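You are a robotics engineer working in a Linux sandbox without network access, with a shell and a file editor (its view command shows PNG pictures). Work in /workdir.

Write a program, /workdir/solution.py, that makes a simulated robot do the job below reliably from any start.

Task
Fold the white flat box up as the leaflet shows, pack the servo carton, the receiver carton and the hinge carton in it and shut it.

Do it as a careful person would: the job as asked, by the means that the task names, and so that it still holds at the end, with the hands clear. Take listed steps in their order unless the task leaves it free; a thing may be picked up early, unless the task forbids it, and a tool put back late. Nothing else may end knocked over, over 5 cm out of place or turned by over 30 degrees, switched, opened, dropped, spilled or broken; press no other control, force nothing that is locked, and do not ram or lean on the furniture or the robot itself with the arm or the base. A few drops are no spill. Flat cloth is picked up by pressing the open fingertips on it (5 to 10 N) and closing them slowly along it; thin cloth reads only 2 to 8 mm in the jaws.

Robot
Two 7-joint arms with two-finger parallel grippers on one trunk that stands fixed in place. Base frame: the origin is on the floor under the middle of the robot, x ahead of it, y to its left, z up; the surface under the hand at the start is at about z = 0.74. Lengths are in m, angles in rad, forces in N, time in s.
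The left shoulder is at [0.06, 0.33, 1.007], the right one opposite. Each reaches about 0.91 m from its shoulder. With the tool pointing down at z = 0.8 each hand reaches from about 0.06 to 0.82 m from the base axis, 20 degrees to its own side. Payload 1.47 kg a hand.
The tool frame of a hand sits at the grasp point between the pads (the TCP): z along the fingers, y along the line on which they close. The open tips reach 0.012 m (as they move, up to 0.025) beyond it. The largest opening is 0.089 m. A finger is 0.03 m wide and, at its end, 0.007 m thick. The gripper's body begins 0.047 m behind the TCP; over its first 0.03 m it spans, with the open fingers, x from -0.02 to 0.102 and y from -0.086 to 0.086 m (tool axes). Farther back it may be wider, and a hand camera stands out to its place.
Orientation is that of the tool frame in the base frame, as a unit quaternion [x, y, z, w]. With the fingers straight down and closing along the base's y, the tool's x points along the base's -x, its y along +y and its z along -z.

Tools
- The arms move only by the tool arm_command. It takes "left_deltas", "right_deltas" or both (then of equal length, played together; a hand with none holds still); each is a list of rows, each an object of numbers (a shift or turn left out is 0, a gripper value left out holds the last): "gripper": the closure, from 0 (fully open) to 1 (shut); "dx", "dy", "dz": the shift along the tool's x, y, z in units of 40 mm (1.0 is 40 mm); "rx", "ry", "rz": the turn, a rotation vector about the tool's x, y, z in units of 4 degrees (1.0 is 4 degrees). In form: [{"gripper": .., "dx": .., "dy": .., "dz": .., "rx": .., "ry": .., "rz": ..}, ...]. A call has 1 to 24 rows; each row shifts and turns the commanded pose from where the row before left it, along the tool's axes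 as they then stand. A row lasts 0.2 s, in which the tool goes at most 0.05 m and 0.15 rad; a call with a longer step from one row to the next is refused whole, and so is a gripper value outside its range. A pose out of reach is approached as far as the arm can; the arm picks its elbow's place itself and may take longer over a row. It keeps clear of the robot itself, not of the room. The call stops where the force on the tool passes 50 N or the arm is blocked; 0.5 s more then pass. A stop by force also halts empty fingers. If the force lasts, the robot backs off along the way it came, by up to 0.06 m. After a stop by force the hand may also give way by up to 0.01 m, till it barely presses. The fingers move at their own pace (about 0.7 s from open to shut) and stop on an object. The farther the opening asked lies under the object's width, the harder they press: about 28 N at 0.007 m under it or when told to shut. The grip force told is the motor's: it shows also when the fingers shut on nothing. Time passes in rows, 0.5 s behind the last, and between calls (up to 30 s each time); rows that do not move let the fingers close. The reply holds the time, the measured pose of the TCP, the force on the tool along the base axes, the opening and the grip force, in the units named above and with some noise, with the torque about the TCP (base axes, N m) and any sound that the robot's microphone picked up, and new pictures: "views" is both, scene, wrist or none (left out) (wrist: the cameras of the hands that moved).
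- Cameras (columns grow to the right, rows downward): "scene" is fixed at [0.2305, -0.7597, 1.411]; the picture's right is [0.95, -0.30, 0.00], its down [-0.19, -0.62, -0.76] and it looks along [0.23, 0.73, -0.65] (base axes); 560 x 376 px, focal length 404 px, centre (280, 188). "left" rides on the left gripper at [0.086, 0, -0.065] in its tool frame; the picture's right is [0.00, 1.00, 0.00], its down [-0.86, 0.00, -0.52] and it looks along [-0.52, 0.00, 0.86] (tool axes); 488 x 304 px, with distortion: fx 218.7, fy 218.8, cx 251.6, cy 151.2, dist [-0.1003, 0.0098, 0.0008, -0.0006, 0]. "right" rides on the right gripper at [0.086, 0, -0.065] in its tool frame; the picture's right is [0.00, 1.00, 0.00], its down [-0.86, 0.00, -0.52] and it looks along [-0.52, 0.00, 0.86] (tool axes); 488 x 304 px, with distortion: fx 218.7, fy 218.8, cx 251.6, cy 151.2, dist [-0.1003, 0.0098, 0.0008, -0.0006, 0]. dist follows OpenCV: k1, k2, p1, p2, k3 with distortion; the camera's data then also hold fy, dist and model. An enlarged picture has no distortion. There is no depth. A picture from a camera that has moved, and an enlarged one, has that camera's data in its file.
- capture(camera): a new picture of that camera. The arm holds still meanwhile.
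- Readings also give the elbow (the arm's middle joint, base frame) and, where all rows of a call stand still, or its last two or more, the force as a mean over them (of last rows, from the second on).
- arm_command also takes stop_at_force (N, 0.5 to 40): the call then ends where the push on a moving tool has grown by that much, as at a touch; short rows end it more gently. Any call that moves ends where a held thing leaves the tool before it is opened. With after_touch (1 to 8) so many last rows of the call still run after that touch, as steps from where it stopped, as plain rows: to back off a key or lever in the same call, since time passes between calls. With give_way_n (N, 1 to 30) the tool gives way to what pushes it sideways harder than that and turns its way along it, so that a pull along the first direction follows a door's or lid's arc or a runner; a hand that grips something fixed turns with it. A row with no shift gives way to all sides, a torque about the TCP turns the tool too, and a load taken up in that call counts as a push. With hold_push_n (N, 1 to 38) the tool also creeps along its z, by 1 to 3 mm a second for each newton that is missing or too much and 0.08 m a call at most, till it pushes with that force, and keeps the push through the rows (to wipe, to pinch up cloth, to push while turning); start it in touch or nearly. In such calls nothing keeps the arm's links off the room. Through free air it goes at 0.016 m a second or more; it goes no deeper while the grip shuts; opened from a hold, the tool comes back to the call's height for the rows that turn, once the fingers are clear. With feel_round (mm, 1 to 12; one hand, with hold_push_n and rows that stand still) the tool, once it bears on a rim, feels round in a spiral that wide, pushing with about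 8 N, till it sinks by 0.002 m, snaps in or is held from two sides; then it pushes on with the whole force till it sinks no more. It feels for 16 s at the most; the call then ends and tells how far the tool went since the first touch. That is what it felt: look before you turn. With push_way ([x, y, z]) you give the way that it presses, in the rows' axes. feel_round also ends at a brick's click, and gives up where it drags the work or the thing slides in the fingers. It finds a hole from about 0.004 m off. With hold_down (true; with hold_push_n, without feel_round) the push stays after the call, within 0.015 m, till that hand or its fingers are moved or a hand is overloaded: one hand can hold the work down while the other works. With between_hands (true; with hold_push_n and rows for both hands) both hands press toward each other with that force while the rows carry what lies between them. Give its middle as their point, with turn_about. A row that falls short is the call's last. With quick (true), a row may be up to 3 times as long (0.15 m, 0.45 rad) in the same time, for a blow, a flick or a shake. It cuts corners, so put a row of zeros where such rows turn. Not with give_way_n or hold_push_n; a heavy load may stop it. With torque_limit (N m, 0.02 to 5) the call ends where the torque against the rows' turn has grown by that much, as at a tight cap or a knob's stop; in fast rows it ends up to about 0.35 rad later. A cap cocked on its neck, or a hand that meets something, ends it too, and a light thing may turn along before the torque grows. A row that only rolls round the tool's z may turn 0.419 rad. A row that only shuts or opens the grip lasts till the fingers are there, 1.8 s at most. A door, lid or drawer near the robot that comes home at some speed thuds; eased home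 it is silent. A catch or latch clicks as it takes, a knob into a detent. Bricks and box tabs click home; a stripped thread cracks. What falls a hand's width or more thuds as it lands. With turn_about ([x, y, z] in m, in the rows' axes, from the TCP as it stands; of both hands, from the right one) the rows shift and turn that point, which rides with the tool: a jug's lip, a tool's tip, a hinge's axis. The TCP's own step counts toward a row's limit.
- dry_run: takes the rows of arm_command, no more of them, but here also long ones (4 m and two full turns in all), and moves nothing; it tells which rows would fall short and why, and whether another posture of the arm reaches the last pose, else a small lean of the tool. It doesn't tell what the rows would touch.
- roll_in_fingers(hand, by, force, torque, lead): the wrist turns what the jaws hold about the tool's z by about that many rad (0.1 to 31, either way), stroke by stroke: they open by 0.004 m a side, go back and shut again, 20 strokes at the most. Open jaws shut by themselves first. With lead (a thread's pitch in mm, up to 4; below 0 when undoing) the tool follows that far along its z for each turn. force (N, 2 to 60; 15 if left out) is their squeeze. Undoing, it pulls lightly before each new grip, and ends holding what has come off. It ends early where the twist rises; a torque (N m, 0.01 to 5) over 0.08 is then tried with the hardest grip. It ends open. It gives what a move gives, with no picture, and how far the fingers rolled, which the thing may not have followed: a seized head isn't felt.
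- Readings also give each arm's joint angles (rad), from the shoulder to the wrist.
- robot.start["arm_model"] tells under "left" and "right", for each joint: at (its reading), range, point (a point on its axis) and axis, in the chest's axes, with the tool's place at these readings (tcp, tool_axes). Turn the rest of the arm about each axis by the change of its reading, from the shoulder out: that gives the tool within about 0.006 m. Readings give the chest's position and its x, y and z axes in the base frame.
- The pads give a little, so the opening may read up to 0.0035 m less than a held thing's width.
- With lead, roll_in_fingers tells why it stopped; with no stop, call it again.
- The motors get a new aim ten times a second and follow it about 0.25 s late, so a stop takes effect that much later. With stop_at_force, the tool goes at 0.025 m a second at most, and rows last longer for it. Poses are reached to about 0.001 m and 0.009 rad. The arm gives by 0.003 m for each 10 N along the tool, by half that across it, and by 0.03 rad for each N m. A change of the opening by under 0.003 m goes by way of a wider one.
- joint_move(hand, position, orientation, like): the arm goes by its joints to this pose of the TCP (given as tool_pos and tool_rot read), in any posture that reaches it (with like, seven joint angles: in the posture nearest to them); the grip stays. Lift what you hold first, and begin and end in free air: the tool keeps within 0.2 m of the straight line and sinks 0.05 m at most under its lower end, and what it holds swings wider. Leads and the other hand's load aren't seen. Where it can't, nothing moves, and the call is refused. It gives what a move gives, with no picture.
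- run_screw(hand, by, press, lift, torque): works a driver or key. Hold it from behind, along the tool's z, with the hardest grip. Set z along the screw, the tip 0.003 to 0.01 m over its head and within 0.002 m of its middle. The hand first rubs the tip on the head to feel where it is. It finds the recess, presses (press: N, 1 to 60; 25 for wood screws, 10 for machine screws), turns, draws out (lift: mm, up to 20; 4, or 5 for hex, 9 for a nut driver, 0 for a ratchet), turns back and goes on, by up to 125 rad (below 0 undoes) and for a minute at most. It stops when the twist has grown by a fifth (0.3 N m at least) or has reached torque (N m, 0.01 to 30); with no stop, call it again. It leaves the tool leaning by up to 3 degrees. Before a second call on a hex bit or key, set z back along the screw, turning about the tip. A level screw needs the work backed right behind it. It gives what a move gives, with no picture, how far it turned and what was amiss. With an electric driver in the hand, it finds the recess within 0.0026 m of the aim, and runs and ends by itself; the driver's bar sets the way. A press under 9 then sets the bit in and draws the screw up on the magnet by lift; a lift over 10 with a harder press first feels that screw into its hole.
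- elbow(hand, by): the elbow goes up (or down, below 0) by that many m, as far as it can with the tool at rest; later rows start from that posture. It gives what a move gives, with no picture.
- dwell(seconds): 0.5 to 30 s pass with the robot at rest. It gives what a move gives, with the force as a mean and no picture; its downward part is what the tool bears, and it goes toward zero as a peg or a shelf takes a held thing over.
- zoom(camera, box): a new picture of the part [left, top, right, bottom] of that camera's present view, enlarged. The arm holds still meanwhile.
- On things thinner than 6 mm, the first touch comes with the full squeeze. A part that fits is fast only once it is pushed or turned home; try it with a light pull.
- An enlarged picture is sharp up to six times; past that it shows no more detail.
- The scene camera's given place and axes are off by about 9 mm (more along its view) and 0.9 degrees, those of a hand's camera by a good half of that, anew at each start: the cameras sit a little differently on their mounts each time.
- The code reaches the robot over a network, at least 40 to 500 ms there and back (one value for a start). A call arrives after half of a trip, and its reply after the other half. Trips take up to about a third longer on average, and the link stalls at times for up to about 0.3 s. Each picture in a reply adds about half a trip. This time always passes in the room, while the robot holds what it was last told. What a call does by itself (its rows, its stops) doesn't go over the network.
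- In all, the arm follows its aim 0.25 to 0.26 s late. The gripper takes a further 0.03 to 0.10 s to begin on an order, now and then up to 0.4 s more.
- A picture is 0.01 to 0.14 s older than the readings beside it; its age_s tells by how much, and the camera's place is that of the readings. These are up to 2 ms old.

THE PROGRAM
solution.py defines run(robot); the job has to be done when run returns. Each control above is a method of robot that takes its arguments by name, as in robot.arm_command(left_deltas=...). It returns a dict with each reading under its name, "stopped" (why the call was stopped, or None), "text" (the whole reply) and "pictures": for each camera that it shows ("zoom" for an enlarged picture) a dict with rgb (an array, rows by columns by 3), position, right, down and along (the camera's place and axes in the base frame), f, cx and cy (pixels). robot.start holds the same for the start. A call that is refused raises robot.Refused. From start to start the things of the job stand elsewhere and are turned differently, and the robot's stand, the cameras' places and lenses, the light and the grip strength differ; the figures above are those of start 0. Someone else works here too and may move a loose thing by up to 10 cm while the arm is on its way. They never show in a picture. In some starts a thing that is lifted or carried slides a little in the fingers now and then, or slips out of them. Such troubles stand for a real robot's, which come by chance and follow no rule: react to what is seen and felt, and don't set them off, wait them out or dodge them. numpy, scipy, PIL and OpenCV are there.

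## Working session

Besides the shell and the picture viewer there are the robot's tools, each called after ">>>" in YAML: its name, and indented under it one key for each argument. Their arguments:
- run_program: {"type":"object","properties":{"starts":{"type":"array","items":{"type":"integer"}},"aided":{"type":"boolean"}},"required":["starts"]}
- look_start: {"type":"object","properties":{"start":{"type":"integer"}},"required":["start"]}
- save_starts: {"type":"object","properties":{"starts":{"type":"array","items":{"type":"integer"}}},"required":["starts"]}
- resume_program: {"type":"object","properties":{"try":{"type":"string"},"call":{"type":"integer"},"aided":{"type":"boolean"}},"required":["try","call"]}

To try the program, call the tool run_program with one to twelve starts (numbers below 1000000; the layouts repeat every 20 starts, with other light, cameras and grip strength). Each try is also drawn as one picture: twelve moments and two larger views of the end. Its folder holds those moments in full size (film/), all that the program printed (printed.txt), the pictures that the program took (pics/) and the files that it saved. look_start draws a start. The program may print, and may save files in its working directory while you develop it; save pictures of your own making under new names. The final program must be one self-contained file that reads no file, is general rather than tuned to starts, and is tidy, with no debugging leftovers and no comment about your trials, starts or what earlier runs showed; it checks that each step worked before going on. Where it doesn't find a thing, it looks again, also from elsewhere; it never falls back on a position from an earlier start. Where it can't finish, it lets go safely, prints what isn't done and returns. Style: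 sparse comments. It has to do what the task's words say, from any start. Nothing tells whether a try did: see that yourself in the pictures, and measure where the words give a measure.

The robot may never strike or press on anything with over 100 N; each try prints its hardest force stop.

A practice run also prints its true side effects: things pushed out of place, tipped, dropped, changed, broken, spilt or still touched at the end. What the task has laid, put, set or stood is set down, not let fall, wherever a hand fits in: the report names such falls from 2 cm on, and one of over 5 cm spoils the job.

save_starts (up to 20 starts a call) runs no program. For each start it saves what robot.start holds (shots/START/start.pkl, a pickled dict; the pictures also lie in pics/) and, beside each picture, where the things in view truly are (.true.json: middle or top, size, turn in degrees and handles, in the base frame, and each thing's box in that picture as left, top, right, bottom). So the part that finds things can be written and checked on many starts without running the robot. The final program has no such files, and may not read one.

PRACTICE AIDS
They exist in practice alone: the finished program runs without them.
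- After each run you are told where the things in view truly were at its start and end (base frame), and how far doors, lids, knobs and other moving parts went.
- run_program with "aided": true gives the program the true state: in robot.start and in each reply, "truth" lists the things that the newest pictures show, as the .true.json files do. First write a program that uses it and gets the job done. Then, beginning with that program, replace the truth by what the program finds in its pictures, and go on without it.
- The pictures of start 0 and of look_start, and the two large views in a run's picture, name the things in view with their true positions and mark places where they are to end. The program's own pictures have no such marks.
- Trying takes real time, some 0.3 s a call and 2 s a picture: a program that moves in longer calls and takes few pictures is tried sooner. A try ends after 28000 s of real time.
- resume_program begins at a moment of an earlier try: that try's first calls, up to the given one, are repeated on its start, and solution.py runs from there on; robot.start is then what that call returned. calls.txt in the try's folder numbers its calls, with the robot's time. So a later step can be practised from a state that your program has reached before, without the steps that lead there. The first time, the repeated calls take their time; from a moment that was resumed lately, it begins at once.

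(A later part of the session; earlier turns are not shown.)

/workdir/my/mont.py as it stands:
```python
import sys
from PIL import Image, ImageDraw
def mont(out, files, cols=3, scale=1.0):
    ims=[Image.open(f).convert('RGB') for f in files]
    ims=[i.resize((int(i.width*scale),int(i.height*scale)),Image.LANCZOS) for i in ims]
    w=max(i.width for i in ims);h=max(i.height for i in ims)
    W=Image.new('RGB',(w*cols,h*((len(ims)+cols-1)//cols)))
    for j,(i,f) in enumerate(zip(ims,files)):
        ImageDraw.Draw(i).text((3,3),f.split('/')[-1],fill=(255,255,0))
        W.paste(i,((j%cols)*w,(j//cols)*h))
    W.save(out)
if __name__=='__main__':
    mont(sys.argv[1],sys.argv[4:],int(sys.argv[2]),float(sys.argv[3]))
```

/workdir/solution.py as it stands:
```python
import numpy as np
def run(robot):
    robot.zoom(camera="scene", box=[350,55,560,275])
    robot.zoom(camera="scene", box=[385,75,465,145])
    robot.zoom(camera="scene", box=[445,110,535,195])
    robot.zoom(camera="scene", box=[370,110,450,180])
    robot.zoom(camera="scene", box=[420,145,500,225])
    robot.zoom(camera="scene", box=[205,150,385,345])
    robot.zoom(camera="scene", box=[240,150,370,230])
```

View /workdir/runs/002_start0/film.png

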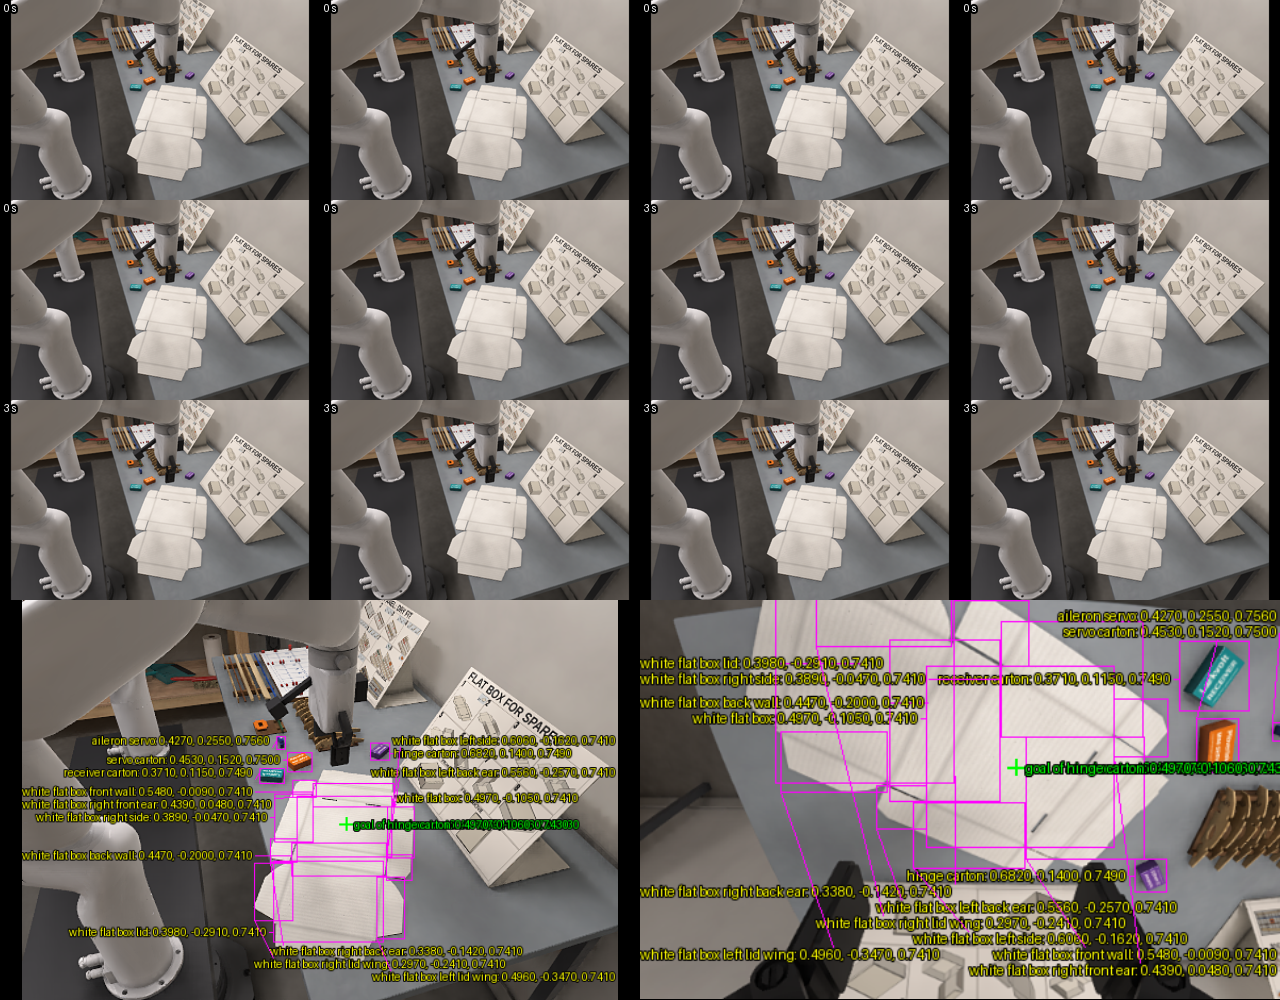

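```bash
cd /workdir && python3 -c "
import json,numpy as np,collections
A=collections.defaultdict(list)
for i in range(20):
    T={}
    for c in ['scene','left','right']:
        for t in json.load(open(f'shots/{i}/pics/000_{c}.true.json'))['things']: T[t['name']]=t
    b=T['white flat box']
    c=np.array(b['centre'])
    y=np.radians(b['yaw']-180)
    R=np.array([[np.cos(y),np.sin(y),0],[-np.sin(y),np.cos(y),0],[0,0,1]])
    for n,t in T.items():
        if 'pivot' in t:
            A[n].append(np.r_[R@(t['centre']-c),R@(t['pivot']-c),R@t['axis']/1000,R@(t['handles'][0]-c) if 'handles' in t else [0,0,0],np.array(t['shut_open'])/1000])
    print(i,round(np.degrees(y),1),{n:(T[n].get('centre'),T[n].get('size'),T[n].get('yaw')) for n in T if n in('leaflet','rib holder','aileron servo','servo mount','root brace')})
np.set_printoptions(suppress=True,precision=1,linewidth=200)
for n,a in A.items(): print(n[15:].ljust(16),len(a),np.mean(a,0)*1000)
"
```

```text
0 -28.0 {'aileron servo': ([0.427, 0.255, 0.756], [0.032, 0.012, 0.032], -82.0)}
1 -349.0 {'aileron servo': ([0.327, 0.305, 0.756], [0.032, 0.012, 0.032], -82.0)}
2 -20.0 {'aileron servo': ([0.377, 0.205, 0.756], [0.032, 0.012, 0.032], -82.0)}
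3 -2.0 {'aileron servo': ([0.427, 0.355, 0.756], [0.032, 0.012, 0.032], -82.0), 'root brace': ([0.447, 0.465, 0.752], [0.104, 0.003, 0.016], -90.0), 'servo mount': ([0.391, 0.465, 0.755], [0.052, 0.038, 0.003], -90.0)}
4 -354.0 {'aileron servo': ([0.327, 0.155, 0.756], [0.032, 0.012, 0.032], -82.0)}
5 -15.0 {}
6 -11.0 {'aileron servo': ([0.427, 0.355, 0.756], [0.032, 0.012, 0.032], -82.0)}
7 -20.0 {'aileron servo': ([0.377, 0.255, 0.756], [0.032, 0.012, 0.032], -82.0)}
8 -11.0 {'leaflet': ([0.74, -0.157, 0.873], [0.42, 0.193, 0.265], -88.0), 'rib holder': ([0.482, 0.33, 0.747], [0.27, 0.12, 0.014], -90.0)}
9 -330.0 {'aileron servo': ([0.377, 0.255, 0.756], [0.032, 0.012, 0.032], -82.0)}
10 -332.0 {'aileron servo': ([0.377, 0.355, 0.756], [0.032, 0.012, 0.032], -82.0), 'rib holder': ([0.532, 0.43, 0.747], [0.27, 0.12, 0.014], -90.0), 'root brace': ([0.397, 0.465, 0.752], [0.104, 0.003, 0.016], -90.0), 'servo mount': ([0.341, 0.465, 0.755], [0.052, 0.038, 0.003], -90.0)}
11 -350.0 {'aileron servo': ([0.327, 0.255, 0.756], [0.032, 0.012, 0.032], -82.0)}
12 -7.0 {'leaflet': ([0.693, -0.221, 0.873], [0.42, 0.193, 0.265], -91.0), 'aileron servo': ([0.327, 0.255, 0.756], [0.032, 0.012, 0.032], -82.0)}
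13 -9.0 {}
14 -8.0 {'aileron servo': ([0.327, 0.255, 0.756], [0.032, 0.012, 0.032], -82.0)}
15 -10.0 {'aileron servo': ([0.327, 0.255, 0.756], [0.032, 0.012, 0.032], -82.0), 'rib holder': ([0.482, 0.33, 0.747], [0.27, 0.12, 0.014], -90.0)}
16 -5.0 {'aileron servo': ([0.377, 0.355, 0.756], [0.032, 0.012, 0.032], -82.0), 'servo mount': ([0.341, 0.465, 0.755], [0.052, 0.038, 0.003], -90.0)}
17 -24.0 {'aileron servo': ([0.377, 0.205, 0.756], [0.032, 0.012, 0.032], -82.0), 'root brace': ([0.397, 0.315, 0.752], [0.104, 0.003, 0.016], -90.0), 'rib holder': ([0.532, 0.28, 0.747], [0.27, 0.12, 0.014], -90.0), 'servo mount': ([0.341, 0.315, 0.755], [0.052, 0.038, 0.003], -90.0)}
18 -21.0 {'aileron servo': ([0.377, 0.255, 0.756], [0.032, 0.012, 0.032], -82.0)}
19 -22.0 {'aileron servo': ([0.377, 0.305, 0.756], [0.032, 0.012, 0.032], -82.0), 'rib holder': ([0.532, 0.38, 0.747], [0.27, 0.12, 0.014], -90.0)}
back wall        15 [   0.4 -108.3    0.     0.3  -81.7    0.    -1.    -0.     0.     0.     0.     0.    90.     0. ]
right back ear   9 [-122.9 -107.7    0.  -123.7  -78.2    0.    -1.    -0.     0.  -118.5 -130.3    0.    90.     0. ]
right side       10 [-123.2   -0.1    0.   -96.2    0.1    0.     0.     1.     0.     0.     0.     0.    90.     0. ]
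lid              8 [   0.1 -211.2    0.     0.2 -134.5    0.    -1.    -0.     0.     0.     0.     0.    90.     0. ]
left back ear    8 [ 123.6 -107.     0.   124.1  -77.6    0.    -1.    -0.     0.   113.  -129.7    0.    90.     0. ]
right lid wing   5 [-113.6 -213.9    0.   -92.7 -210.9    0.     0.     1.     0.  -129.7 -226.4    0.    90.     0. ]
left side        8 [123.1   0.5   0.   96.7   0.3   0.    0.   -1.    0.    0.    0.    0.   90.    0. ]
front wall       5 [ -0.2 108.4   0.    0.   81.7   0.    1.    0.    0.    0.    0.    0.   90.    0. ]
left lid wing    6 [ 112.9 -214.4    0.    92.5 -210.9    0.     0.    -1.     0.   129.7 -226.7    0.    90.     0. ]
right front ear  5 [-122.8  107.8    0.  -123.2   78.3    0.     1.    -0.     0.  -118.1  130.5    0.    90.     0. ]
inner wall       6 [ -0.  167.3   0.   -0.1 141.4   0.    1.   -0.    0.    0.2 185.6   0.   90.    0. ]
wall top         4 [ -0.1 138.4   0.   -0.3 134.5   0.    1.    0.    0.    0.    0.    0.   90.    0. ]
lid flap         2 [  -0.7 -309.4    0.    -1.2 -287.2    0.    -1.     0.     0.    -0.6 -324.3    0.    90.     0. ]
left front ear   2 [123.3 107.7   0.  123.9  78.4   0.    1.    0.    0.  112.6 130.3   0.   90.    0. ]
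```

View /workdir/my/scenes1.png

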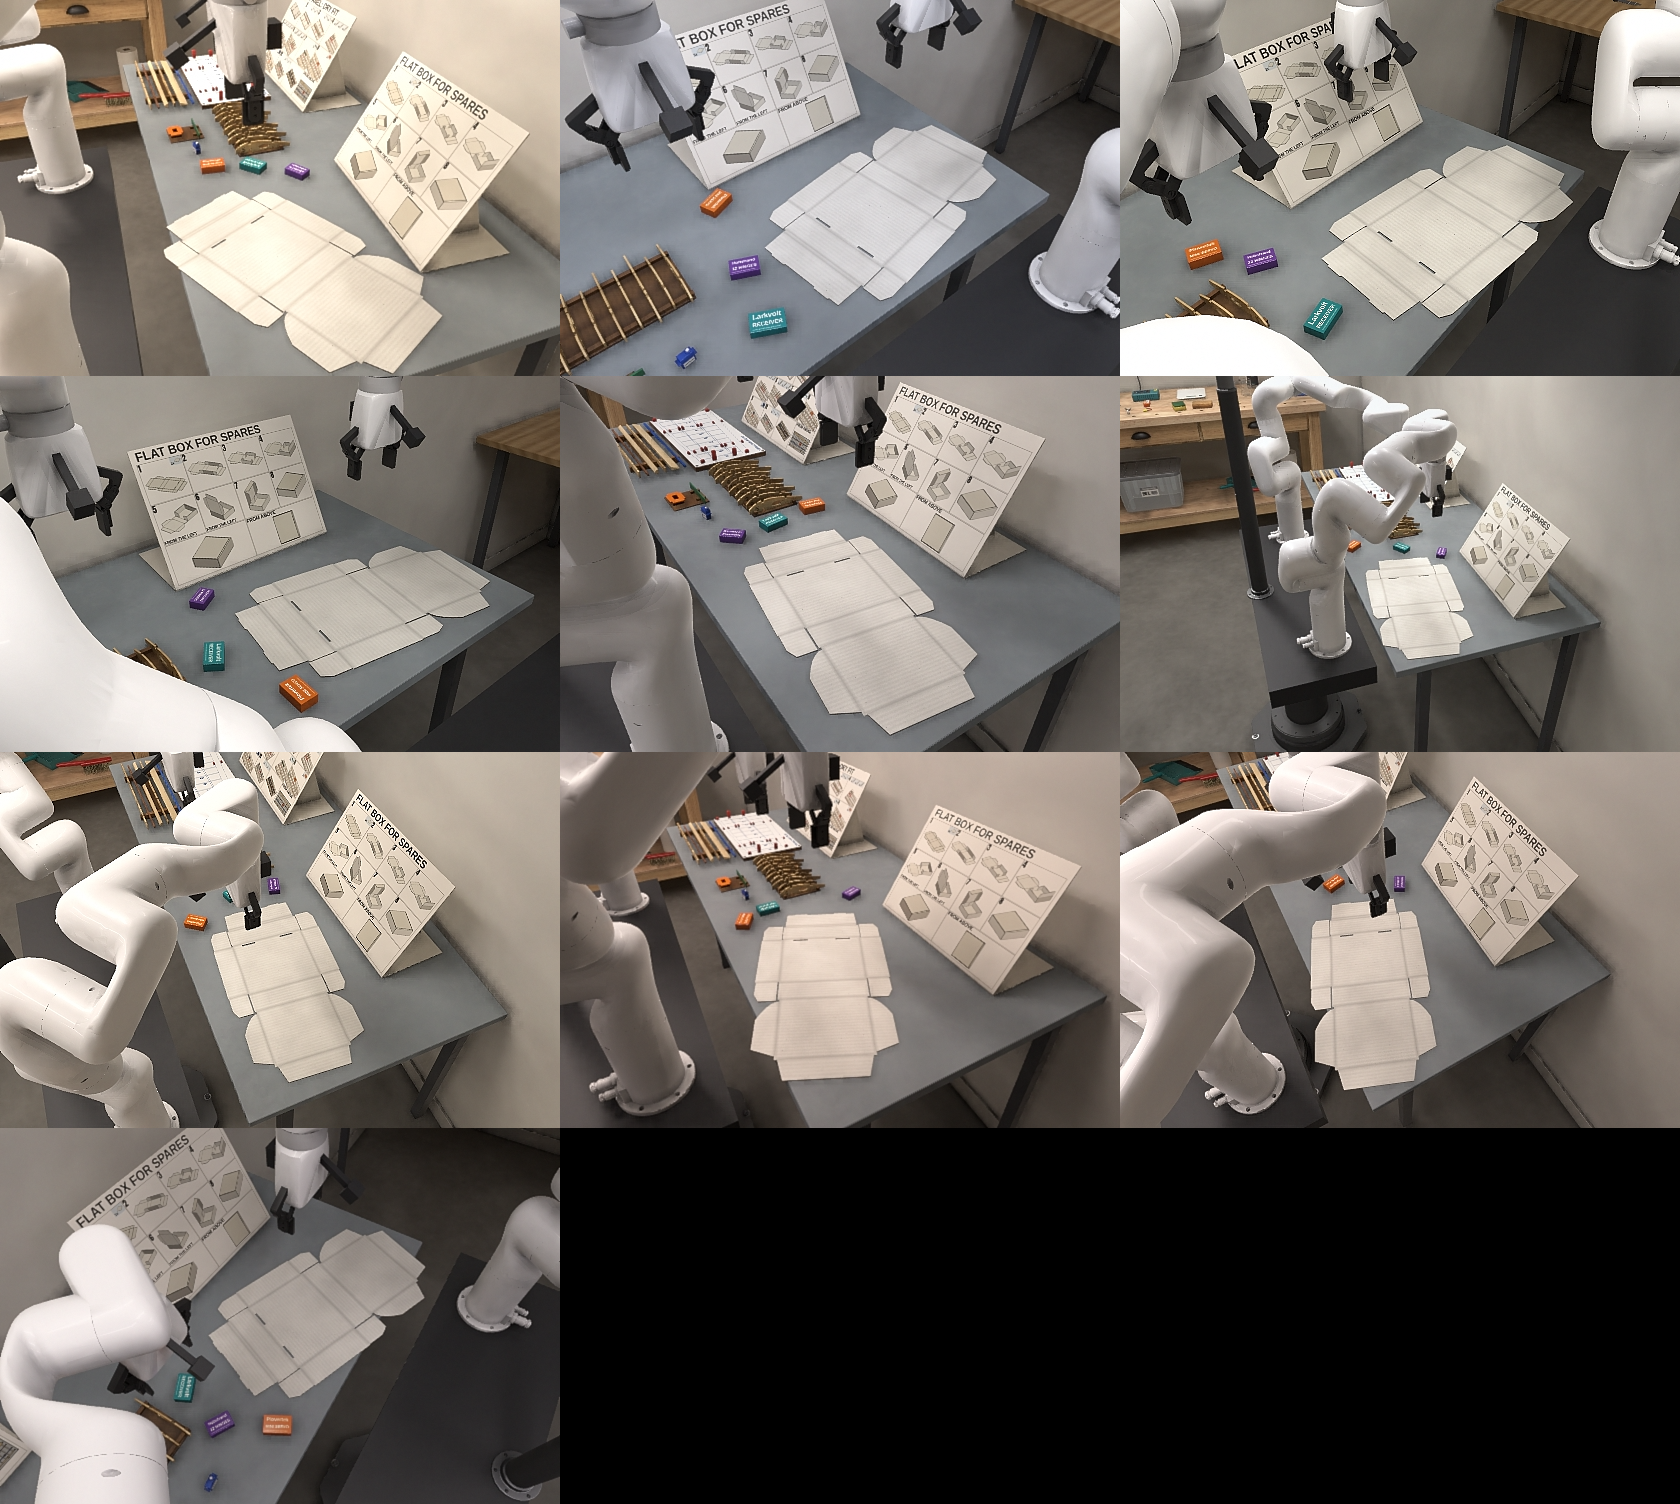

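```bash
cd /workdir
cat > my/lib0.py <<'E'
import numpy as np, time, pickle
from scipy.spatial.transform import Rotation as Rot
np.set_printoptions(suppress=True, precision=4, linewidth=200)
DOWN = np.diag([-1.0, 1.0, -1.0])
def rot(axis, deg):
    a = np.array({'x':[1,0,0],'y':[0,1,0],'z':[0,0,1]}[axis] if isinstance(axis,str) else axis, float)
    return Rot.from_rotvec(a/np.linalg.norm(a)*np.radians(deg)).as_matrix()
class Rig:
    def __init__(s, robot):
        s.r = robot; s.last = robot.start
        s.cmd = {h: s.meas(h) for h in ('left','right')}
    def meas(s, h):
        return np.array(s.last[h+'_tool_pos']), Rot.from_quat(s.last[h+'_tool_rot']).as_matrix()
    def force(s,h): return np.array(s.last[h+'_wrist_force'])
    def line(s, a, b, step=0.04, turn=0.14):
        rv = Rot.from_matrix(a[1].T@b[1]).as_rotvec()
        n = max(1, int(np.ceil(max(np.linalg.norm(b[0]-a[0])/step, np.linalg.norm(rv)/turn))))
        return [(a[0]+(b[0]-a[0])*k/n, a[1]@Rot.from_rotvec(rv*k/n).as_matrix()) for k in range(1,n+1)]
    def play(s, paths, grip=None, **kw):
        n = max(len(p) for p in paths.values())
        paths = {h: p+[p[-1]]*(n-len(p)) for h,p in paths.items()}
        views = kw.pop('views', None)
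        for i in range(0,n,24):
            args = {}
            for h,path in paths.items():
                rows=[]; p,R = s.cmd[h]
                for q,Q in path[i:i+24]:
                    d = R.T@(q-p)/0.04; r = np.degrees(Rot.from_matrix(R.T@Q).as_rotvec())/4
                    row = dict(zip(('dx','dy','dz','rx','ry','rz'), map(float,[*d,*r])))
                    if grip and h in grip: row['gripper']=grip[h]
                    rows.append(row); p,R = q,Q
                s.cmd[h]=(p,R); args[h+'_deltas']=rows
            if views and i+24>=n: args['views']=views
            s.last = s.r.arm_command(**args, **kw)
            if s.last['stopped']:
                for h in paths: s.cmd[h]=s.meas(h)
                break
        return s.last
    def go(s,h,p,R=None,grip=None,step=0.04,**kw):
        R = s.cmd[h][1] if R is None else R
        return s.play({h:s.line(s.cmd[h],(np.array(p,float),R),step)}, None if grip is None else {h:grip}, **kw)
    def show(s,h,tag=''):
        p,R=s.meas(h)
        print(tag,h,'t',s.last['time_s'],'p',p,'err',(p-s.cmd[h][0])*1000,'rerr',np.degrees(Rot.from_matrix(R@s.cmd[h][1].T).as_rotvec()).round(2),'F',s.force(h),'gap',s.last[h+'_finger_gap'],'stop',s.last['stopped'])
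def truth(rep):
    return {t['name'].replace('white flat box ','').replace('white flat ',''):t for t in rep['truth']} if isinstance(rep.get('truth'),list) else {t['name'].replace('white flat box ','').replace('white flat ',''):t for t in rep['truth']['things']}
E
cat > my/e1.py <<'E'
def run(robot):
    g=Rig(robot)
    print(type(robot.start['truth']), list(robot.start.keys()))
    T=truth(robot.start); c=np.array(T['box']['centre'])
    t0=time.time()
    g.go('right',[c[0],c[1],0.80],DOWN,grip=1); g.show('right'); print(g.last['text'], list(g.last.keys()), len(g.last.get('truth',[])))
    for i in range(3):
        g.go('right',[c[0],c[1],0.80]); g.show('right','still')
    g.go('right',[c[0],c[1],0.76],step=0.002,stop_at_force=3); g.show('right','touch'); print(g.last['text'])
    for i in range(2):
        g.go('right',g.cmd['right'][0]); g.show('right','still')
    for i in range(4):
        g.go('right',g.cmd['right'][0]-[0,0,0.001]); g.show('right','press')
    for i in range(3):
        g.play({'right':[g.cmd['right']]*3}); g.show('right','still')
    print(g.last['text'])
    g.go('left',g.cmd['left'][0]-[0,0,0.02]); g.show('right','other'); g.show('left')
    g.go('right',g.cmd['right'][0]+[0,0,0.02]); g.show('right','up')
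    g.go('right',[0.42,-0.08,0.86]); g.show('right','up')
    print('wall',time.time()-t0)
    # look at the right hand from the left camera
    R=rot('z',-90)@rot('y',-55)@DOWN
    try:
        print(robot.dry_run(left_deltas=[dict(rz=90/4)])['text'])
        print(robot.dry_run(left_deltas=[dict(rz=-90/4)]*3)['text'])
    except Exception as e: print(e)
    g.last=robot.joint_move(hand='left',position=[0.42,0.06,0.95],orientation=list(Rot.from_matrix(R).as_quat())); print(g.last['text'])
    g.cmd['left']=(np.array([0.42,0.06,0.95]),R); g.show('left')
    robot.capture(camera='left')
    robot.zoom(camera='left',box=[170,110,330,230])
    g.go('right',[0.42,-0.08,0.86],rot('z',-90)@DOWN); g.show('right')
    robot.capture(camera='left')
    robot.zoom(camera='left',box=[170,110,330,230])
    g.go('right',[0.42,-0.08,0.86],grip=0); g.show('right')
    robot.capture(camera='left')
    robot.zoom(camera='left',box=[170,110,330,230])
    print('wall',time.time()-t0)
E
cat my/lib0.py my/e1.py > solution.py
```

```text
(no output)
```

>>> run_program:
  starts: [3]
  aided: true

```text
start 3: the program ran to its end; ended at 36 s after 28 calls; force stops 0; side effects: none; picture: runs/003_start3/film.png
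truly, at the start (base frame, m): white flat box middle [0.496, -0.049, 0.741], turned 178.0 degrees; servo carton middle [0.454, 0.197, 0.75], turned -156.0 degrees; white flat box inside top [0.496, -0.051, 0.743], turned 178.0 degrees; receiver carton middle [0.362, 0.263, 0.749], turned -24.0 degrees; hinge carton middle [0.672, 0.241, 0.749], turned -6.0 degrees; aileron servo middle [0.427, 0.355, 0.756], turned -82.0 degrees; wing rib middle [0.583, 0.332, 0.761], turned -90.0 degrees; wing rib middle [0.587, 0.304, 0.761], turned -90.0 degrees; wing rib middle [0.591, 0.36, 0.761], turned -90.0 degrees; wing rib middle [0.585, 0.388, 0.761], turned -90.0 degrees; wing rib middle [0.59, 0.416, 0.761], turned -90.0 degrees; white flat box right side middle [0.373, -0.045, 0.741], turned to 0.0 degrees (shut 90.0, open 0.0); root brace middle [0.447, 0.465, 0.752], turned -90.0 degrees; wing rib middle [0.582, 0.444, 0.761], turned -90.0 degrees; white flat box back wall middle [0.493, -0.158, 0.741], turned to -0.0 degrees (shut 90.0, open 0.0); servo mount middle [0.391, 0.465, 0.755], turned -90.0 degrees
truly, at the end (base frame, m): white flat box middle [0.496, -0.049, 0.741], turned 178.0 degrees; servo carton middle [0.454, 0.197, 0.75], turned -156.0 degrees; white flat box inside top [0.496, -0.051, 0.743], turned 178.0 degrees; white flat box right side middle [0.373, -0.045, 0.742], turned to 0.0 degrees (shut 90.0, open 0.0); white flat box right back ear middle [0.37, -0.153, 0.742], turned to 0.0 degrees (shut 90.0, open 0.0); white flat box back wall middle [0.493, -0.157, 0.741], turned to 0.0 degrees (shut 90.0, open 0.0); white flat box right front ear middle [0.377, 0.062, 0.742], turned to -0.0 degrees (shut 90.0, open 0.0); white flat box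 front wall middle [0.5, 0.059, 0.742], turned to 0.0 degrees (shut 90.0, open 0.0); white flat box right lid wing middle [0.377, -0.26, 0.741], turned to 0.0 degrees (shut 90.0, open 0.0); white flat box lid middle [0.489, -0.26, 0.741], turned to -0.0 degrees (shut 90.0, open 0.0); white flat box inner wall middle [0.502, 0.118, 0.742], turned to -0.0 degrees (shut 90.0, open 0.0); white flat box left side middle [0.62, -0.053, 0.742], turned to 0.0 degrees (shut 90.0, open 0.0); white flat box left back ear middle [0.616, -0.161, 0.742], turned to 0.0 degrees (shut 90.0, open 0.0); white flat box left front ear middle [0.623, 0.054, 0.742], turned to 0.0 degrees (shut 90.0, open 0.0); white flat box left lid wing middle [0.601, -0.268, 0.741], turned to 0.0 degrees (shut 90.0, open 0.0); white flat box lid flap middle [0.486, -0.359, 0.741], turned to -0.0 degrees (shut 90.0, open 0.0)
truly, parts that move: white flat box right side turns from 90 (shut) to 0 (open) degrees: 0 at the start, 0 to 0 on the way, 0 at the end; white flat box back wall turns from 90 (shut) to 0 (open) degrees: -0 at the start, -0 to -0 on the way, 0 at the end; white flat box front wall turns from 90 (shut) to 0 (open) degrees: -0 at the start, -0 to -0 on the way, 0 at the end; white flat box left side turns from 90 (shut) to 0 (open) degrees: 0 at the start, 0 to 0 on the way, 0 at the end; white flat box wall top turns from 90 (shut) to 0 (open) degrees: -0 at the start, -0 to -0 on the way, -0 at the end; white flat box left back ear turns from 90 (shut) to 0 (open) degrees: 0 at the start, 0 to 0 on the way, 0 at the end; white flat box right back ear turns from 90 (shut) to 0 (open) degrees: 0 at the start, 0 to 0 on the way, 0 at the end; white flat box left front ear turns from 90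 (shut) to 0 (open) degrees: -0 at the start, -0 to -0 on the way, 0 at the end

left_gripper_force: 0.2
left_joint angles: [-1.098, -0.419, 0.963, 2.142, 0.358, 1.269, 2.854]
left_elbow: [0.0585, 0.2278, 1.2861]
right_tool_pos: [0.4968, -0.0489, 0.7671]
right_tool_rot: [0.0, 1.0, -0.001, -0.001]
right_wrist_force: [-3.8, -1.1, 9.0]
right_mean force: [-2.59, -2.09, 8.75]
right_moment: [-0.03, 0.06, 0.01]
right_finger_gap: 0.0
right_gripper_force: 21.7
right_joint angles: [0.485, 0.471, 0.089, 2.04, -0.068, 0.635, -2.522]
right_elbow: [0.2164, -0.2407, 1.2449]
right joints allow a turn about the tool's z of: [6.283, -1.222]
chest position: [-0.0002, 0.0, 1.0069]
chest axes: [[1.0, 0.0, 0.0002], [0.0, 1.0, 0.0], [-0.0002, 0.0, 1.0]]
other right t 21.4 p [ 0.4969 -0.0489  0.7671] err [0.4 0.2 3.8] rerr [0. 0. 0.] F [-2.1 -1.9  9.1] gap 0.0 stop None
 left t 21.4 p [0.4701 0.3233 0.9874] err [-1.1  0.1  0.2] rerr [0.   0.11 0.  ] F [-0.5 -0.4  0.6] gap 0.0886 stop None
up right t 22.7 p [ 0.4954 -0.0499  0.7833] err [-1.1 -0.8  0. ] rerr [ 0.    0.11 -0.  ] F [ 0.  -0.3  1. ] gap 0.0 stop None
up right t 24.1 p [ 0.4197 -0.0807  0.8601] err [-0.3 -0.7  0.1] rerr [ 0.11 -0.11  0.  ] F [ 0.2 -0.3 -0.1] gap 0.0 stop None
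wall 23.286095142364502
every row is in reach
left hand would fall short: row 1, 2, 3 (row 1: joint 2, 7 at its end (1 is at the shoulder); short by 0.002 m and 0.593 rad; another posture of the arm reaches the last pose)
time_s: 28.0
left_tool_pos: [0.4203, 0.0601, 0.9497]
left_tool_rot: [0.629, 0.625, -0.326, 0.327]
left_wrist_force: [-0.4, 0.6, -0.2]
left_moment: [-0.01, 0.01, 0.02]
left_finger_gap: 0.0886
left_gripper_force: 0.0
left_joint angles: [0.499, -0.152, -0.194, 2.482, 1.243, 0.939, 1.007]
left_elbow: [0.0726, 0.3334, 1.303]
right_tool_pos: [0.42, -0.0806, 0.8603]
right_tool_rot: [0.0, 1.0, -0.001, -0.001]
right_wrist_force: [-0.5, 0.7, 0.1]
right_moment: [0.02, 0.0, 0.03]
right_finger_gap: 0.0
right_gripper_force: 22.5
right_joint angles: [0.466, 0.051, 0.14, 2.314, -0.01, 0.78, -2.529]
right_elbow: [0.1163, -0.2915, 1.2969]
chest position: [-0.0, 0.0, 1.0069]
chest axes: [[1.0, 0.0, 0.0], [0.0, 1.0, 0.0], [0.0, 0.0, 1.0]]
 left t 28.0 p [0.4203 0.0601 0.9497] err [ 0.3  0.1 -0.3] rerr [-0.02 -0.22 -0.25] F [-0.4  0.6 -0.2] gap 0.0886 stop None
 right t 32.2 p [ 0.4198 -0.0808  0.8603] err [-0.2 -0.8  0.3] rerr [ 0.08  0.24 -0.08] F [-1.1  0.3  0.6] gap 0.0 stop None
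 right t 34.8 p [ 0.4197 -0.0808  0.8603] err [-0.3 -0.8  0.3] rerr [0.08 0.24 0.16] F [0.  0.2 0.7] gap 0.0889 stop None
wall 36.470247983932495
```

```bash
cd /workdir; cat $(ls -d runs/* | tail -1)/printed.txt
```

```text
<class 'list'> ['stopped', 'text', 'time_s', 'left_tool_pos', 'left_tool_rot', 'left_wrist_force', 'left_moment', 'left_finger_gap', 'left_gripper_force', 'left_joint angles', 'left_elbow', 'right_tool_pos', 'right_tool_rot', 'right_wrist_force', 'right_moment', 'right_finger_gap', 'right_gripper_force', 'right_joint angles', 'right_elbow', 'chest position', 'chest axes', 'truth', 'pictures', 'arm_model']
 right t 1.9 p [ 0.4961 -0.0498  0.8007] err [ 0.1 -0.8  0.7] rerr [-0.11  0.23  0.  ] F [-0.2  0.7 -0.3] gap 0.0 stop None
time_s: 1.9
left_tool_pos: [0.4712, 0.3232, 1.0072]
left_tool_rot: [0.0, 1.0, 0.0, 0.0]
left_wrist_force: [-0.1, 0.0, -0.7]
left_moment: [-0.01, 0.0, -0.01]
left_finger_gap: 0.0886
left_gripper_force: 0.0
left_joint angles: [-1.098, -0.421, 0.963, 2.142, 0.358, 1.269, 2.854]
left_elbow: [0.0559, 0.2281, 1.2865]
right_tool_pos: [0.4961, -0.0498, 0.8007]
right_tool_rot: [0.0, 1.0, -0.001, -0.002]
right_wrist_force: [-0.2, 0.7, -0.3]
right_moment: [-0.03, 0.03, -0.04]
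right_finger_gap: 0.0
right_gripper_force: 23.1
right_joint angles: [0.485, 0.398, 0.089, 2.035, -0.051, 0.716, -2.534]
right_elbow: [0.2, -0.2501, 1.257]
right joints allow a turn about the tool's z of: [6.283, -1.222]
chest position: [-0.0, 0.0, 1.0069]
chest axes: [[1.0, 0.0, 0.0], [0.0, 1.0, 0.0], [0.0, 0.0, 1.0]] ['stopped', 'text', 'time_s', 'left_tool_pos', 'left_tool_rot', 'left_wrist_force', 'left_moment', 'left_finger_gap', 'left_gripper_force', 'left_joint angles', 'left_elbow', 'right_tool_pos', 'right_tool_rot', 'right_wrist_force', 'right_moment', 'right_finger_gap', 'right_gripper_force', 'right_joint angles', 'right_elbow', "right joints allow a turn about the tool's z of", 'chest position', 'chest axes', 'truth', 'pictures'] 16
still right t 3.0 p [ 0.4956 -0.0501  0.8003] err [-0.4 -1.1  0.3] rerr [-0.11  0.23  0.  ] F [-0.5 -0.2 -0.1] gap 0.0 stop None
still right t 4.0 p [ 0.4956 -0.0501  0.8003] err [-0.4 -1.1  0.3] rerr [-0.11  0.23  0.  ] F [-0.3  0.8  0.1] gap 0.0 stop None
still right t 5.0 p [ 0.4956 -0.0501  0.8003] err [-0.4 -1.1  0.3] rerr [-0.11  0.23  0.  ] F [-0.6 -0.7  0.1] gap 0.0 stop None
touch right t 9.6 p [ 0.4965 -0.0491  0.7673] err [0. 0. 0.] rerr [0. 0. 0.] F [-0.1  0.2  0.7] gap 0.0 stop stopped in row 19 (right hand): the force on the tool changed by as much as was asked; the commanded pose now lies on the row's line, as far along as the tool got
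time_s: 9.6
left_tool_pos: [0.4712, 0.3232, 1.0072]
left_tool_rot: [0.0, 1.0, 0.0, 0.0]
left_wrist_force: [0.6, 0.1, 1.0]
left_moment: [0.01, -0.04, -0.02]
left_finger_gap: 0.0886
left_gripper_force: 0.0
left_joint angles: [-1.098, -0.419, 0.963, 2.142, 0.358, 1.269, 2.854]
left_elbow: [0.0585, 0.2278, 1.2861]
right_tool_pos: [0.4965, -0.0491, 0.7673]
right_tool_rot: [0.0, 1.0, -0.001, -0.001]
right_wrist_force: [-0.1, 0.2, 0.7]
right_moment: [0.02, -0.02, 0.01]
right_finger_gap: 0.0
right_gripper_force: 21.7
right_joint angles: [0.485, 0.469, 0.089, 2.042, -0.066, 0.635, -2.524]
right_elbow: [0.2176, -0.2414, 1.2443]
right joints allow a turn about the tool's z of: [6.283, -1.222]
chest position: [-0.0, 0.0, 1.0069]
chest axes: [[1.0, 0.0, 0.0], [0.0, 1.0, 0.0], [0.0, 0.0, 1.0]]
stopped in row 19 (right hand): the force on the tool changed by as much as was asked; the commanded pose now lies on the row's line, as far along as the tool got
still right t 10.8 p [ 0.4965 -0.0491  0.7674] err [0.  0.  0.1] rerr [0. 0. 0.] F [ 0.3 -0.9  0.2] gap 0.0 stop None
still right t 11.8 p [ 0.4965 -0.0491  0.7674] err [0.  0.  0.1] rerr [ 0.    0.11 -0.  ] F [-0.5  0.4  0.2] gap 0.0 stop None
press right t 12.8 p [ 0.4967 -0.049   0.7673] err [0.2 0.1 1. ] rerr [0. 0. 0.] F [-0.3  0.1  2.2] gap 0.0 stop None
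press right t 13.9 p [ 0.4967 -0.049   0.7672] err [0.2 0.1 1.9] rerr [0. 0. 0.] F [-0.8  0.5  4.7] gap 0.0 stop None
press right t 14.9 p [ 0.4967 -0.049   0.7672] err [0.2 0.1 2.9] rerr [0. 0. 0.] F [-1.4 -2.3  6.2] gap 0.0 stop None
press right t 16.0 p [ 0.4967 -0.049   0.7672] err [0.2 0.1 3.9] rerr [0. 0. 0.] F [-2.9 -2.2  9.4] gap 0.0 stop None
still right t 17.5 p [ 0.4967 -0.0489  0.7671] err [0.2 0.2 3.8] rerr [0. 0. 0.] F [-3.  -1.3  8.9] gap 0.0 stop None
still right t 18.9 p [ 0.4968 -0.0489  0.7671] err [0.3 0.2 3.8] rerr [0. 0. 0.] F [-3.5 -1.7  9. ] gap 0.0 stop None
still right t 20.4 p [ 0.4968 -0.0489  0.7671] err [0.3 0.2 3.8] rerr [0. 0. 0.] F [-3.8 -1.1  9. ] gap 0.0 stop None
time_s: 20.4
left_tool_pos: [0.4711, 0.3232, 1.0073]
left_tool_rot: [0.0, 1.0, 0.0, 0.0]
left_wrist_force: [-0.5, -0.2, 0.5]
left_mean force: [-0.2, 0.22, -0.1]
left_moment: [0.01, 0.0, 0.02]
left_finger_gap: 0.0886
left_gripper_force: 0.2
left_joint angles: [-1.098, -0.419, 0.963, 2.142, 0.358, 1.269, 2.854]
left_elbow: [0.0585, 0.2278, 1.2861]
right_tool_pos: [0.4968, -0.0489, 0.7671]
right_tool_rot: [0.0, 1.0, -0.001, -0.001]
right_wrist_force: [-3.8, -1.1, 9.0]
right_mean force: [-2.59, -2.09, 8.75]
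right_moment: [-0.03, 0.06, 0.01]
right_finger_gap: 0.0
right_gripper_force: 21.7
right_joint angles: [0.485, 0.471, 0.089, 2.04, -0.068, 0.635, -2.522]
right_elbow: [0.2164, -0.2407, 1.2449]
right joints allow a turn about the tool's z of: [6.283, -1.222]
chest position: [-0.0002, 0.0, 1.0069]
chest axes: [[1.0, 0.0, 0.0002], [0.0, 1.0, 0.0], [-0.0002, 0.0, 1.0]]
other right t 21.4 p [ 0.4969 -0.0489  0.7671] err [0.4 0.2 3.8] rerr [0. 0. 0.] F [-2.1 -1.9  9.1] gap 0.0 stop None
 left t 21.4 p [0.4701 0.3233 0.9874] err [-1.1  0.1  0.2] rerr [0.   0.11 0.  ] F [-0.5 -0.4  0.6] gap 0.0886 stop None
up right t 22.7 p [ 0.4954 -0.0499  0.7833] err [-1.1 -0.8  0. ] rerr [ 0.    0.11 -0.  ] F [ 0.  -0.3  1. ] gap 0.0 stop None
up right t 24.1 p [ 0.4197 -0.0807  0.8601] err [-0.3 -0.7  0.1] rerr [ 0.11 -0.11  0.  ] F [ 0.2 -0.3 -0.1] gap 0.0 stop None
wall 23.286095142364502
every row is in reach
left hand would fall short: row 1, 2, 3 (row 1: joint 2, 7 at its end (1 is at the shoulder); short by 0.002 m and 0.593 rad; another posture of the arm reaches the last pose)
time_s: 28.0
left_tool_pos: [0.4203, 0.0601, 0.9497]
left_tool_rot: [0.629, 0.625, -0.326, 0.327]
left_wrist_force: [-0.4, 0.6, -0.2]
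left_moment: [-0.01, 0.01, 0.02]
left_finger_gap: 0.0886
left_gripper_force: 0.0
left_joint angles: [0.499, -0.152, -0.194, 2.482, 1.243, 0.939, 1.007]
left_elbow: [0.0726, 0.3334, 1.303]
right_tool_pos: [0.42, -0.0806, 0.8603]
right_tool_rot: [0.0, 1.0, -0.001, -0.001]
right_wrist_force: [-0.5, 0.7, 0.1]
right_moment: [0.02, 0.0, 0.03]
right_finger_gap: 0.0
right_gripper_force: 22.5
right_joint angles: [0.466, 0.051, 0.14, 2.314, -0.01, 0.78, -2.529]
right_elbow: [0.1163, -0.2915, 1.2969]
chest position: [-0.0, 0.0, 1.0069]
chest axes: [[1.0, 0.0, 0.0], [0.0, 1.0, 0.0], [0.0, 0.0, 1.0]]
 left t 28.0 p [0.4203 0.0601 0.9497] err [ 0.3  0.1 -0.3] rerr [-0.02 -0.22 -0.25] F [-0.4  0.6 -0.2] gap 0.0886 stop None
 right t 32.2 p [ 0.4198 -0.0808  0.8603] err [-0.2 -0.8  0.3] rerr [ 0.08  0.24 -0.08] F [-1.1  0.3  0.6] gap 0.0 stop None
 right t 34.8 p [ 0.4197 -0.0808  0.8603] err [-0.3 -0.8  0.3] rerr [0.08 0.24 0.16] F [0.  0.2 0.7] gap 0.0889 stop None
wall 36.470247983932495
```

```bash
cd /workdir && python3 my/mont.py my/m.png 3 1 $(ls runs/003_start3/pics/*.png | tail -6)
```

```text
(no output)
```

View /workdir/my/m.png

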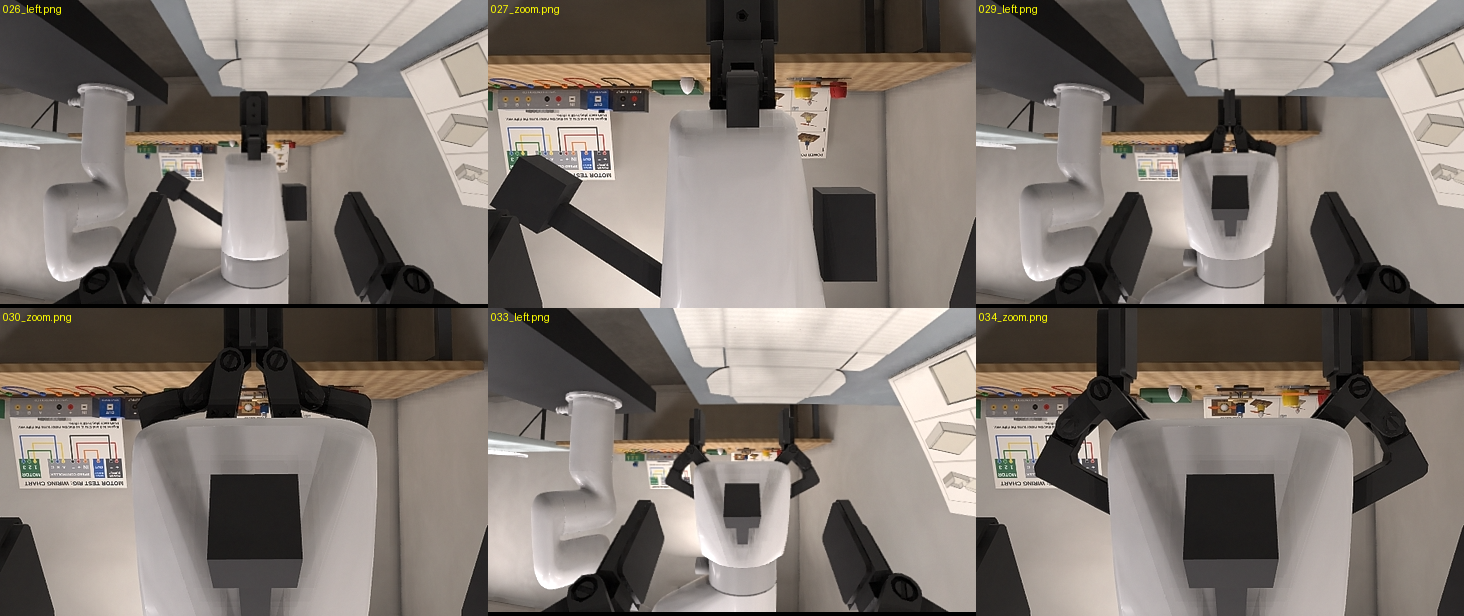

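```bash
cd /workdir && cat >> my/lib0.py <<'E'
import builtins
_log=open('log.txt','w')
def print(*a,**k):
    builtins.print(*a,**k,file=_log); _log.flush()
def ang(g):
    T=truth(g.last)
    return ' '.join(f"{''.join(w[0] for w in n.split())}={t['now']:.0f}" for n,t in T.items() if 'now' in t and abs(t['now'])>0.6)+(f" box {T['box']['centre']} {T['box']['yaw']} tilt {T['box']['tilt']}" if 'box' in T else '')
def tipext(gap): return 0.012+np.sqrt(0.055**2-(gap/2-0.009)**2)-0.042
def jm(g,h,p,R,like=None):
    kw={} if like is None else {'like':list(like)}
    g.last=g.r.joint_move(hand=h,position=list(map(float,p)),orientation=list(map(float,Rot.from_matrix(R).as_quat())),**kw); g.cmd[h]=(np.array(p,float),R)
def zoom_at(robot,cam,pic,P,half):
    d=np.array(P)-pic['position']; z=d@pic['along']
    u=pic['cx']+pic['f']*(d@pic['right'])/z; v=pic['cy']+pic['f']*(d@pic['down'])/z
    w=pic['f']*half/z; H,W=pic['rgb'].shape[:2]; h=w*H/W
    return robot.zoom(camera=cam,box=[int(max(0,u-w)),int(max(0,v-h)),int(min(W,u+w)),int(min(H,v+h))])
E
cat > my/e2.py <<'E'
def run(robot):
    g=Rig(robot)
    T=truth(robot.start); c=np.array(T['box']['centre']); c[2]=0.74; B=rot('z',T['box']['yaw']-180)
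    W=lambda x,y,z: c+B@np.array([x,y,z])/1000
    sc=robot.start['pictures']['scene']
    # top views
    Rv=rot('y',31.2)@DOWN
    for y in (90,-70,-230):
        cam=W(0,y,300)
        g.go('right',cam-Rv@[0.086,0,-0.065],Rv); g.show('right')
        robot.zoom(camera='right',box=[64,20,440,280])
    g.go('right',[0.42,-0.18,0.88],DOWN,grip=1)
    R=rot('z',-90)@rot('y',-58.8)@DOWN
    jm(g,'left',np.array([0.42,0.16,0.90])-R@[0.086,0,-0.065],R,[0.499, -0.152, -0.194, 2.482, 1.243, 0.939, 1.007])
    for yaw,gr in ((0,1),(-90,1),(-90,0)):
        g.go('right',[0.42,-0.18,0.88],rot('z',yaw)@DOWN,grip=gr); g.show('right')
        robot.zoom(camera='left',box=[188,111,316,191])
        robot.zoom(camera='left',box=[100,111,410,304])
    # hold
    RL=B@rot('x',-20)@rot('z',-90)@DOWN
    jm(g,'left',W(30,60,80),RL,[0.6,0.3,0,2,0,0.8,2]); print(g.last['left_joint angles'])
    g.go('left',W(30,60,20)-RL[:,2]*tipext(0),grip=1)
    g.go('left',W(30,60,0)-RL[:,2]*tipext(0),stop_at_force=3,step=0.003); g.show('left')
    g.go('left',g.cmd['left'][0]-[0,0,0.008]); g.show('left')
    RR=B@rot('z',-90)@DOWN
    g.go('right',W(-170,-20,40),RR,grip=1)
    g.go('right',W(-170,-20,20),stop_at_force=2,step=0.002); g.show('right')
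    z0=(g.cmd['right'][0][2]-0.74)*1000
    g.last=zoom_at(robot,'scene',sc,W(-50,0,0),0.16)|g.last
    g.go('right',W(-150,-20,z0),stop_at_force=3,step=0.002); g.show('right'); print(ang(g))
    x0=(B.T@(g.cmd['right'][0]-c))[0]*1000; print('x0',x0,'z0',z0)
    r=53.5
    for a in (0,3,6,10,15,20,30,40,50):
        g.go('right',W(x0+1+r*(1-np.cos(np.radians(a))),-20,z0+(r-2)*np.sin(np.radians(a))),step=0.003); g.show('right',a); print(ang(g))
    zoom_at(robot,'scene',sc,W(-50,0,0),0.16)
    for x in (-120,-110,-105):
        g.go('right',W(x,-20,z0+30),step=0.003); g.show('right',x); print(ang(g))
    g.go('right',W(-160,-20,z0+30),step=0.01); g.show('right',x); print(ang(g))
    for i in range(3):
        g.last=robot.dwell(seconds=3); print(ang(g))
E
cat my/lib0.py my/e2.py > solution.py
```

```text
(no output)
```

>>> run_program:
  starts: [3]
  aided: true

```text
start 3: the program ran to its end; ended at 68 s after 42 calls; force stops 0; side effects: parcel is still touched; picture: runs/004_start3/film.png
truly, at the start (base frame, m): white flat box middle [0.496, -0.049, 0.741], turned 178.0 degrees; servo carton middle [0.454, 0.197, 0.75], turned -156.0 degrees; white flat box inside top [0.496, -0.051, 0.743], turned 178.0 degrees; receiver carton middle [0.362, 0.263, 0.749], turned -24.0 degrees; hinge carton middle [0.672, 0.241, 0.749], turned -6.0 degrees; aileron servo middle [0.427, 0.355, 0.756], turned -82.0 degrees; wing rib middle [0.583, 0.332, 0.761], turned -90.0 degrees; wing rib middle [0.587, 0.304, 0.761], turned -90.0 degrees; wing rib middle [0.591, 0.36, 0.761], turned -90.0 degrees; wing rib middle [0.585, 0.388, 0.761], turned -90.0 degrees; wing rib middle [0.59, 0.416, 0.761], turned -90.0 degrees; white flat box right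 side middle [0.373, -0.045, 0.741], turned to 0.0 degrees (shut 90.0, open 0.0); root brace middle [0.447, 0.465, 0.752], turned -90.0 degrees; wing rib middle [0.582, 0.444, 0.761], turned -90.0 degrees; white flat box back wall middle [0.493, -0.158, 0.741], turned to -0.0 degrees (shut 90.0, open 0.0); servo mount middle [0.391, 0.465, 0.755], turned -90.0 degrees
truly, at the end (base frame, m): white flat box middle [0.498, -0.05, 0.741], turned 178.0 degrees; servo carton middle [0.454, 0.197, 0.75], turned -156.0 degrees; white flat box inside top [0.498, -0.052, 0.743], turned 178.0 degrees; receiver carton middle [0.362, 0.263, 0.749], turned -24.0 degrees; hinge carton middle [0.672, 0.241, 0.749], turned -6.0 degrees; white flat box front wall middle [0.502, 0.058, 0.742], turned to 0.0 degrees (shut 90.0, open 0.0); white flat box right side middle [0.375, -0.046, 0.741], turned to 0.0 degrees (shut 90.0, open 0.0); white flat box wall top middle [0.503, 0.088, 0.742], turned to -0.0 degrees (shut 90.0, open 0.0); white flat box left front ear middle [0.625, 0.052, 0.742], turned to 0.0 degrees (shut 90.0, open 0.0); white flat box inner wall middle [0.504, 0.117, 0.742], turned to -0.0 degrees (shut 90.0, open 0.0); white flat box right back ear middle [0.371, -0.153, 0.742], turned to 0.0 degrees (shut 90.0, open 0.0); white flat box left side middle [0.621, -0.055, 0.742], turned to 0.0 degrees (shut 90.0, open 0.0); white flat box right front ear middle [0.379, 0.062, 0.742], turned to 0.0 degrees (shut 90.0, open 0.0); white flat box back wall middle [0.494, -0.159, 0.741], turned to -0.0 degrees (shut 90.0, open 0.0); white flat box left back ear middle [0.617, -0.162, 0.742], turned to 0.0 degrees (shut 90.0, open 0.0); white flat box right lid wing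 middle [0.377, -0.261, 0.742], turned to 0.0 degrees (shut 90.0, open 0.0)
truly, parts that move: white flat box right side turns from 90 (shut) to 0 (open) degrees: 0 at the start, 0 to 0 on the way, 0 at the end; white flat box back wall turns from 90 (shut) to 0 (open) degrees: -0 at the start, -0 to -0 on the way, -0 at the end; white flat box front wall turns from 90 (shut) to 0 (open) degrees: -0 at the start, -0 to -0 on the way, 0 at the end; white flat box wall top turns from 90 (shut) to 0 (open) degrees: -0 at the start, -0 to -0 on the way, -0 at the end; white flat box inner wall turns from 90 (shut) to 0 (open) degrees: -0 at the start, -0 to -0 on the way, -0 at the end; white flat box left front ear turns from 90 (shut) to 0 (open) degrees: -0 at the start, -0 to -0 on the way, 0 at the end; white flat box left side turns from 90 (shut) to 0 (open) degrees: 0 at the start, 0 to 0 on the way, 0 at the end; white flat box right front ear turns from 90 (shut) to 0 (open) degrees: -0 at the start, -0 to -0 on the way, 0 at the end
```

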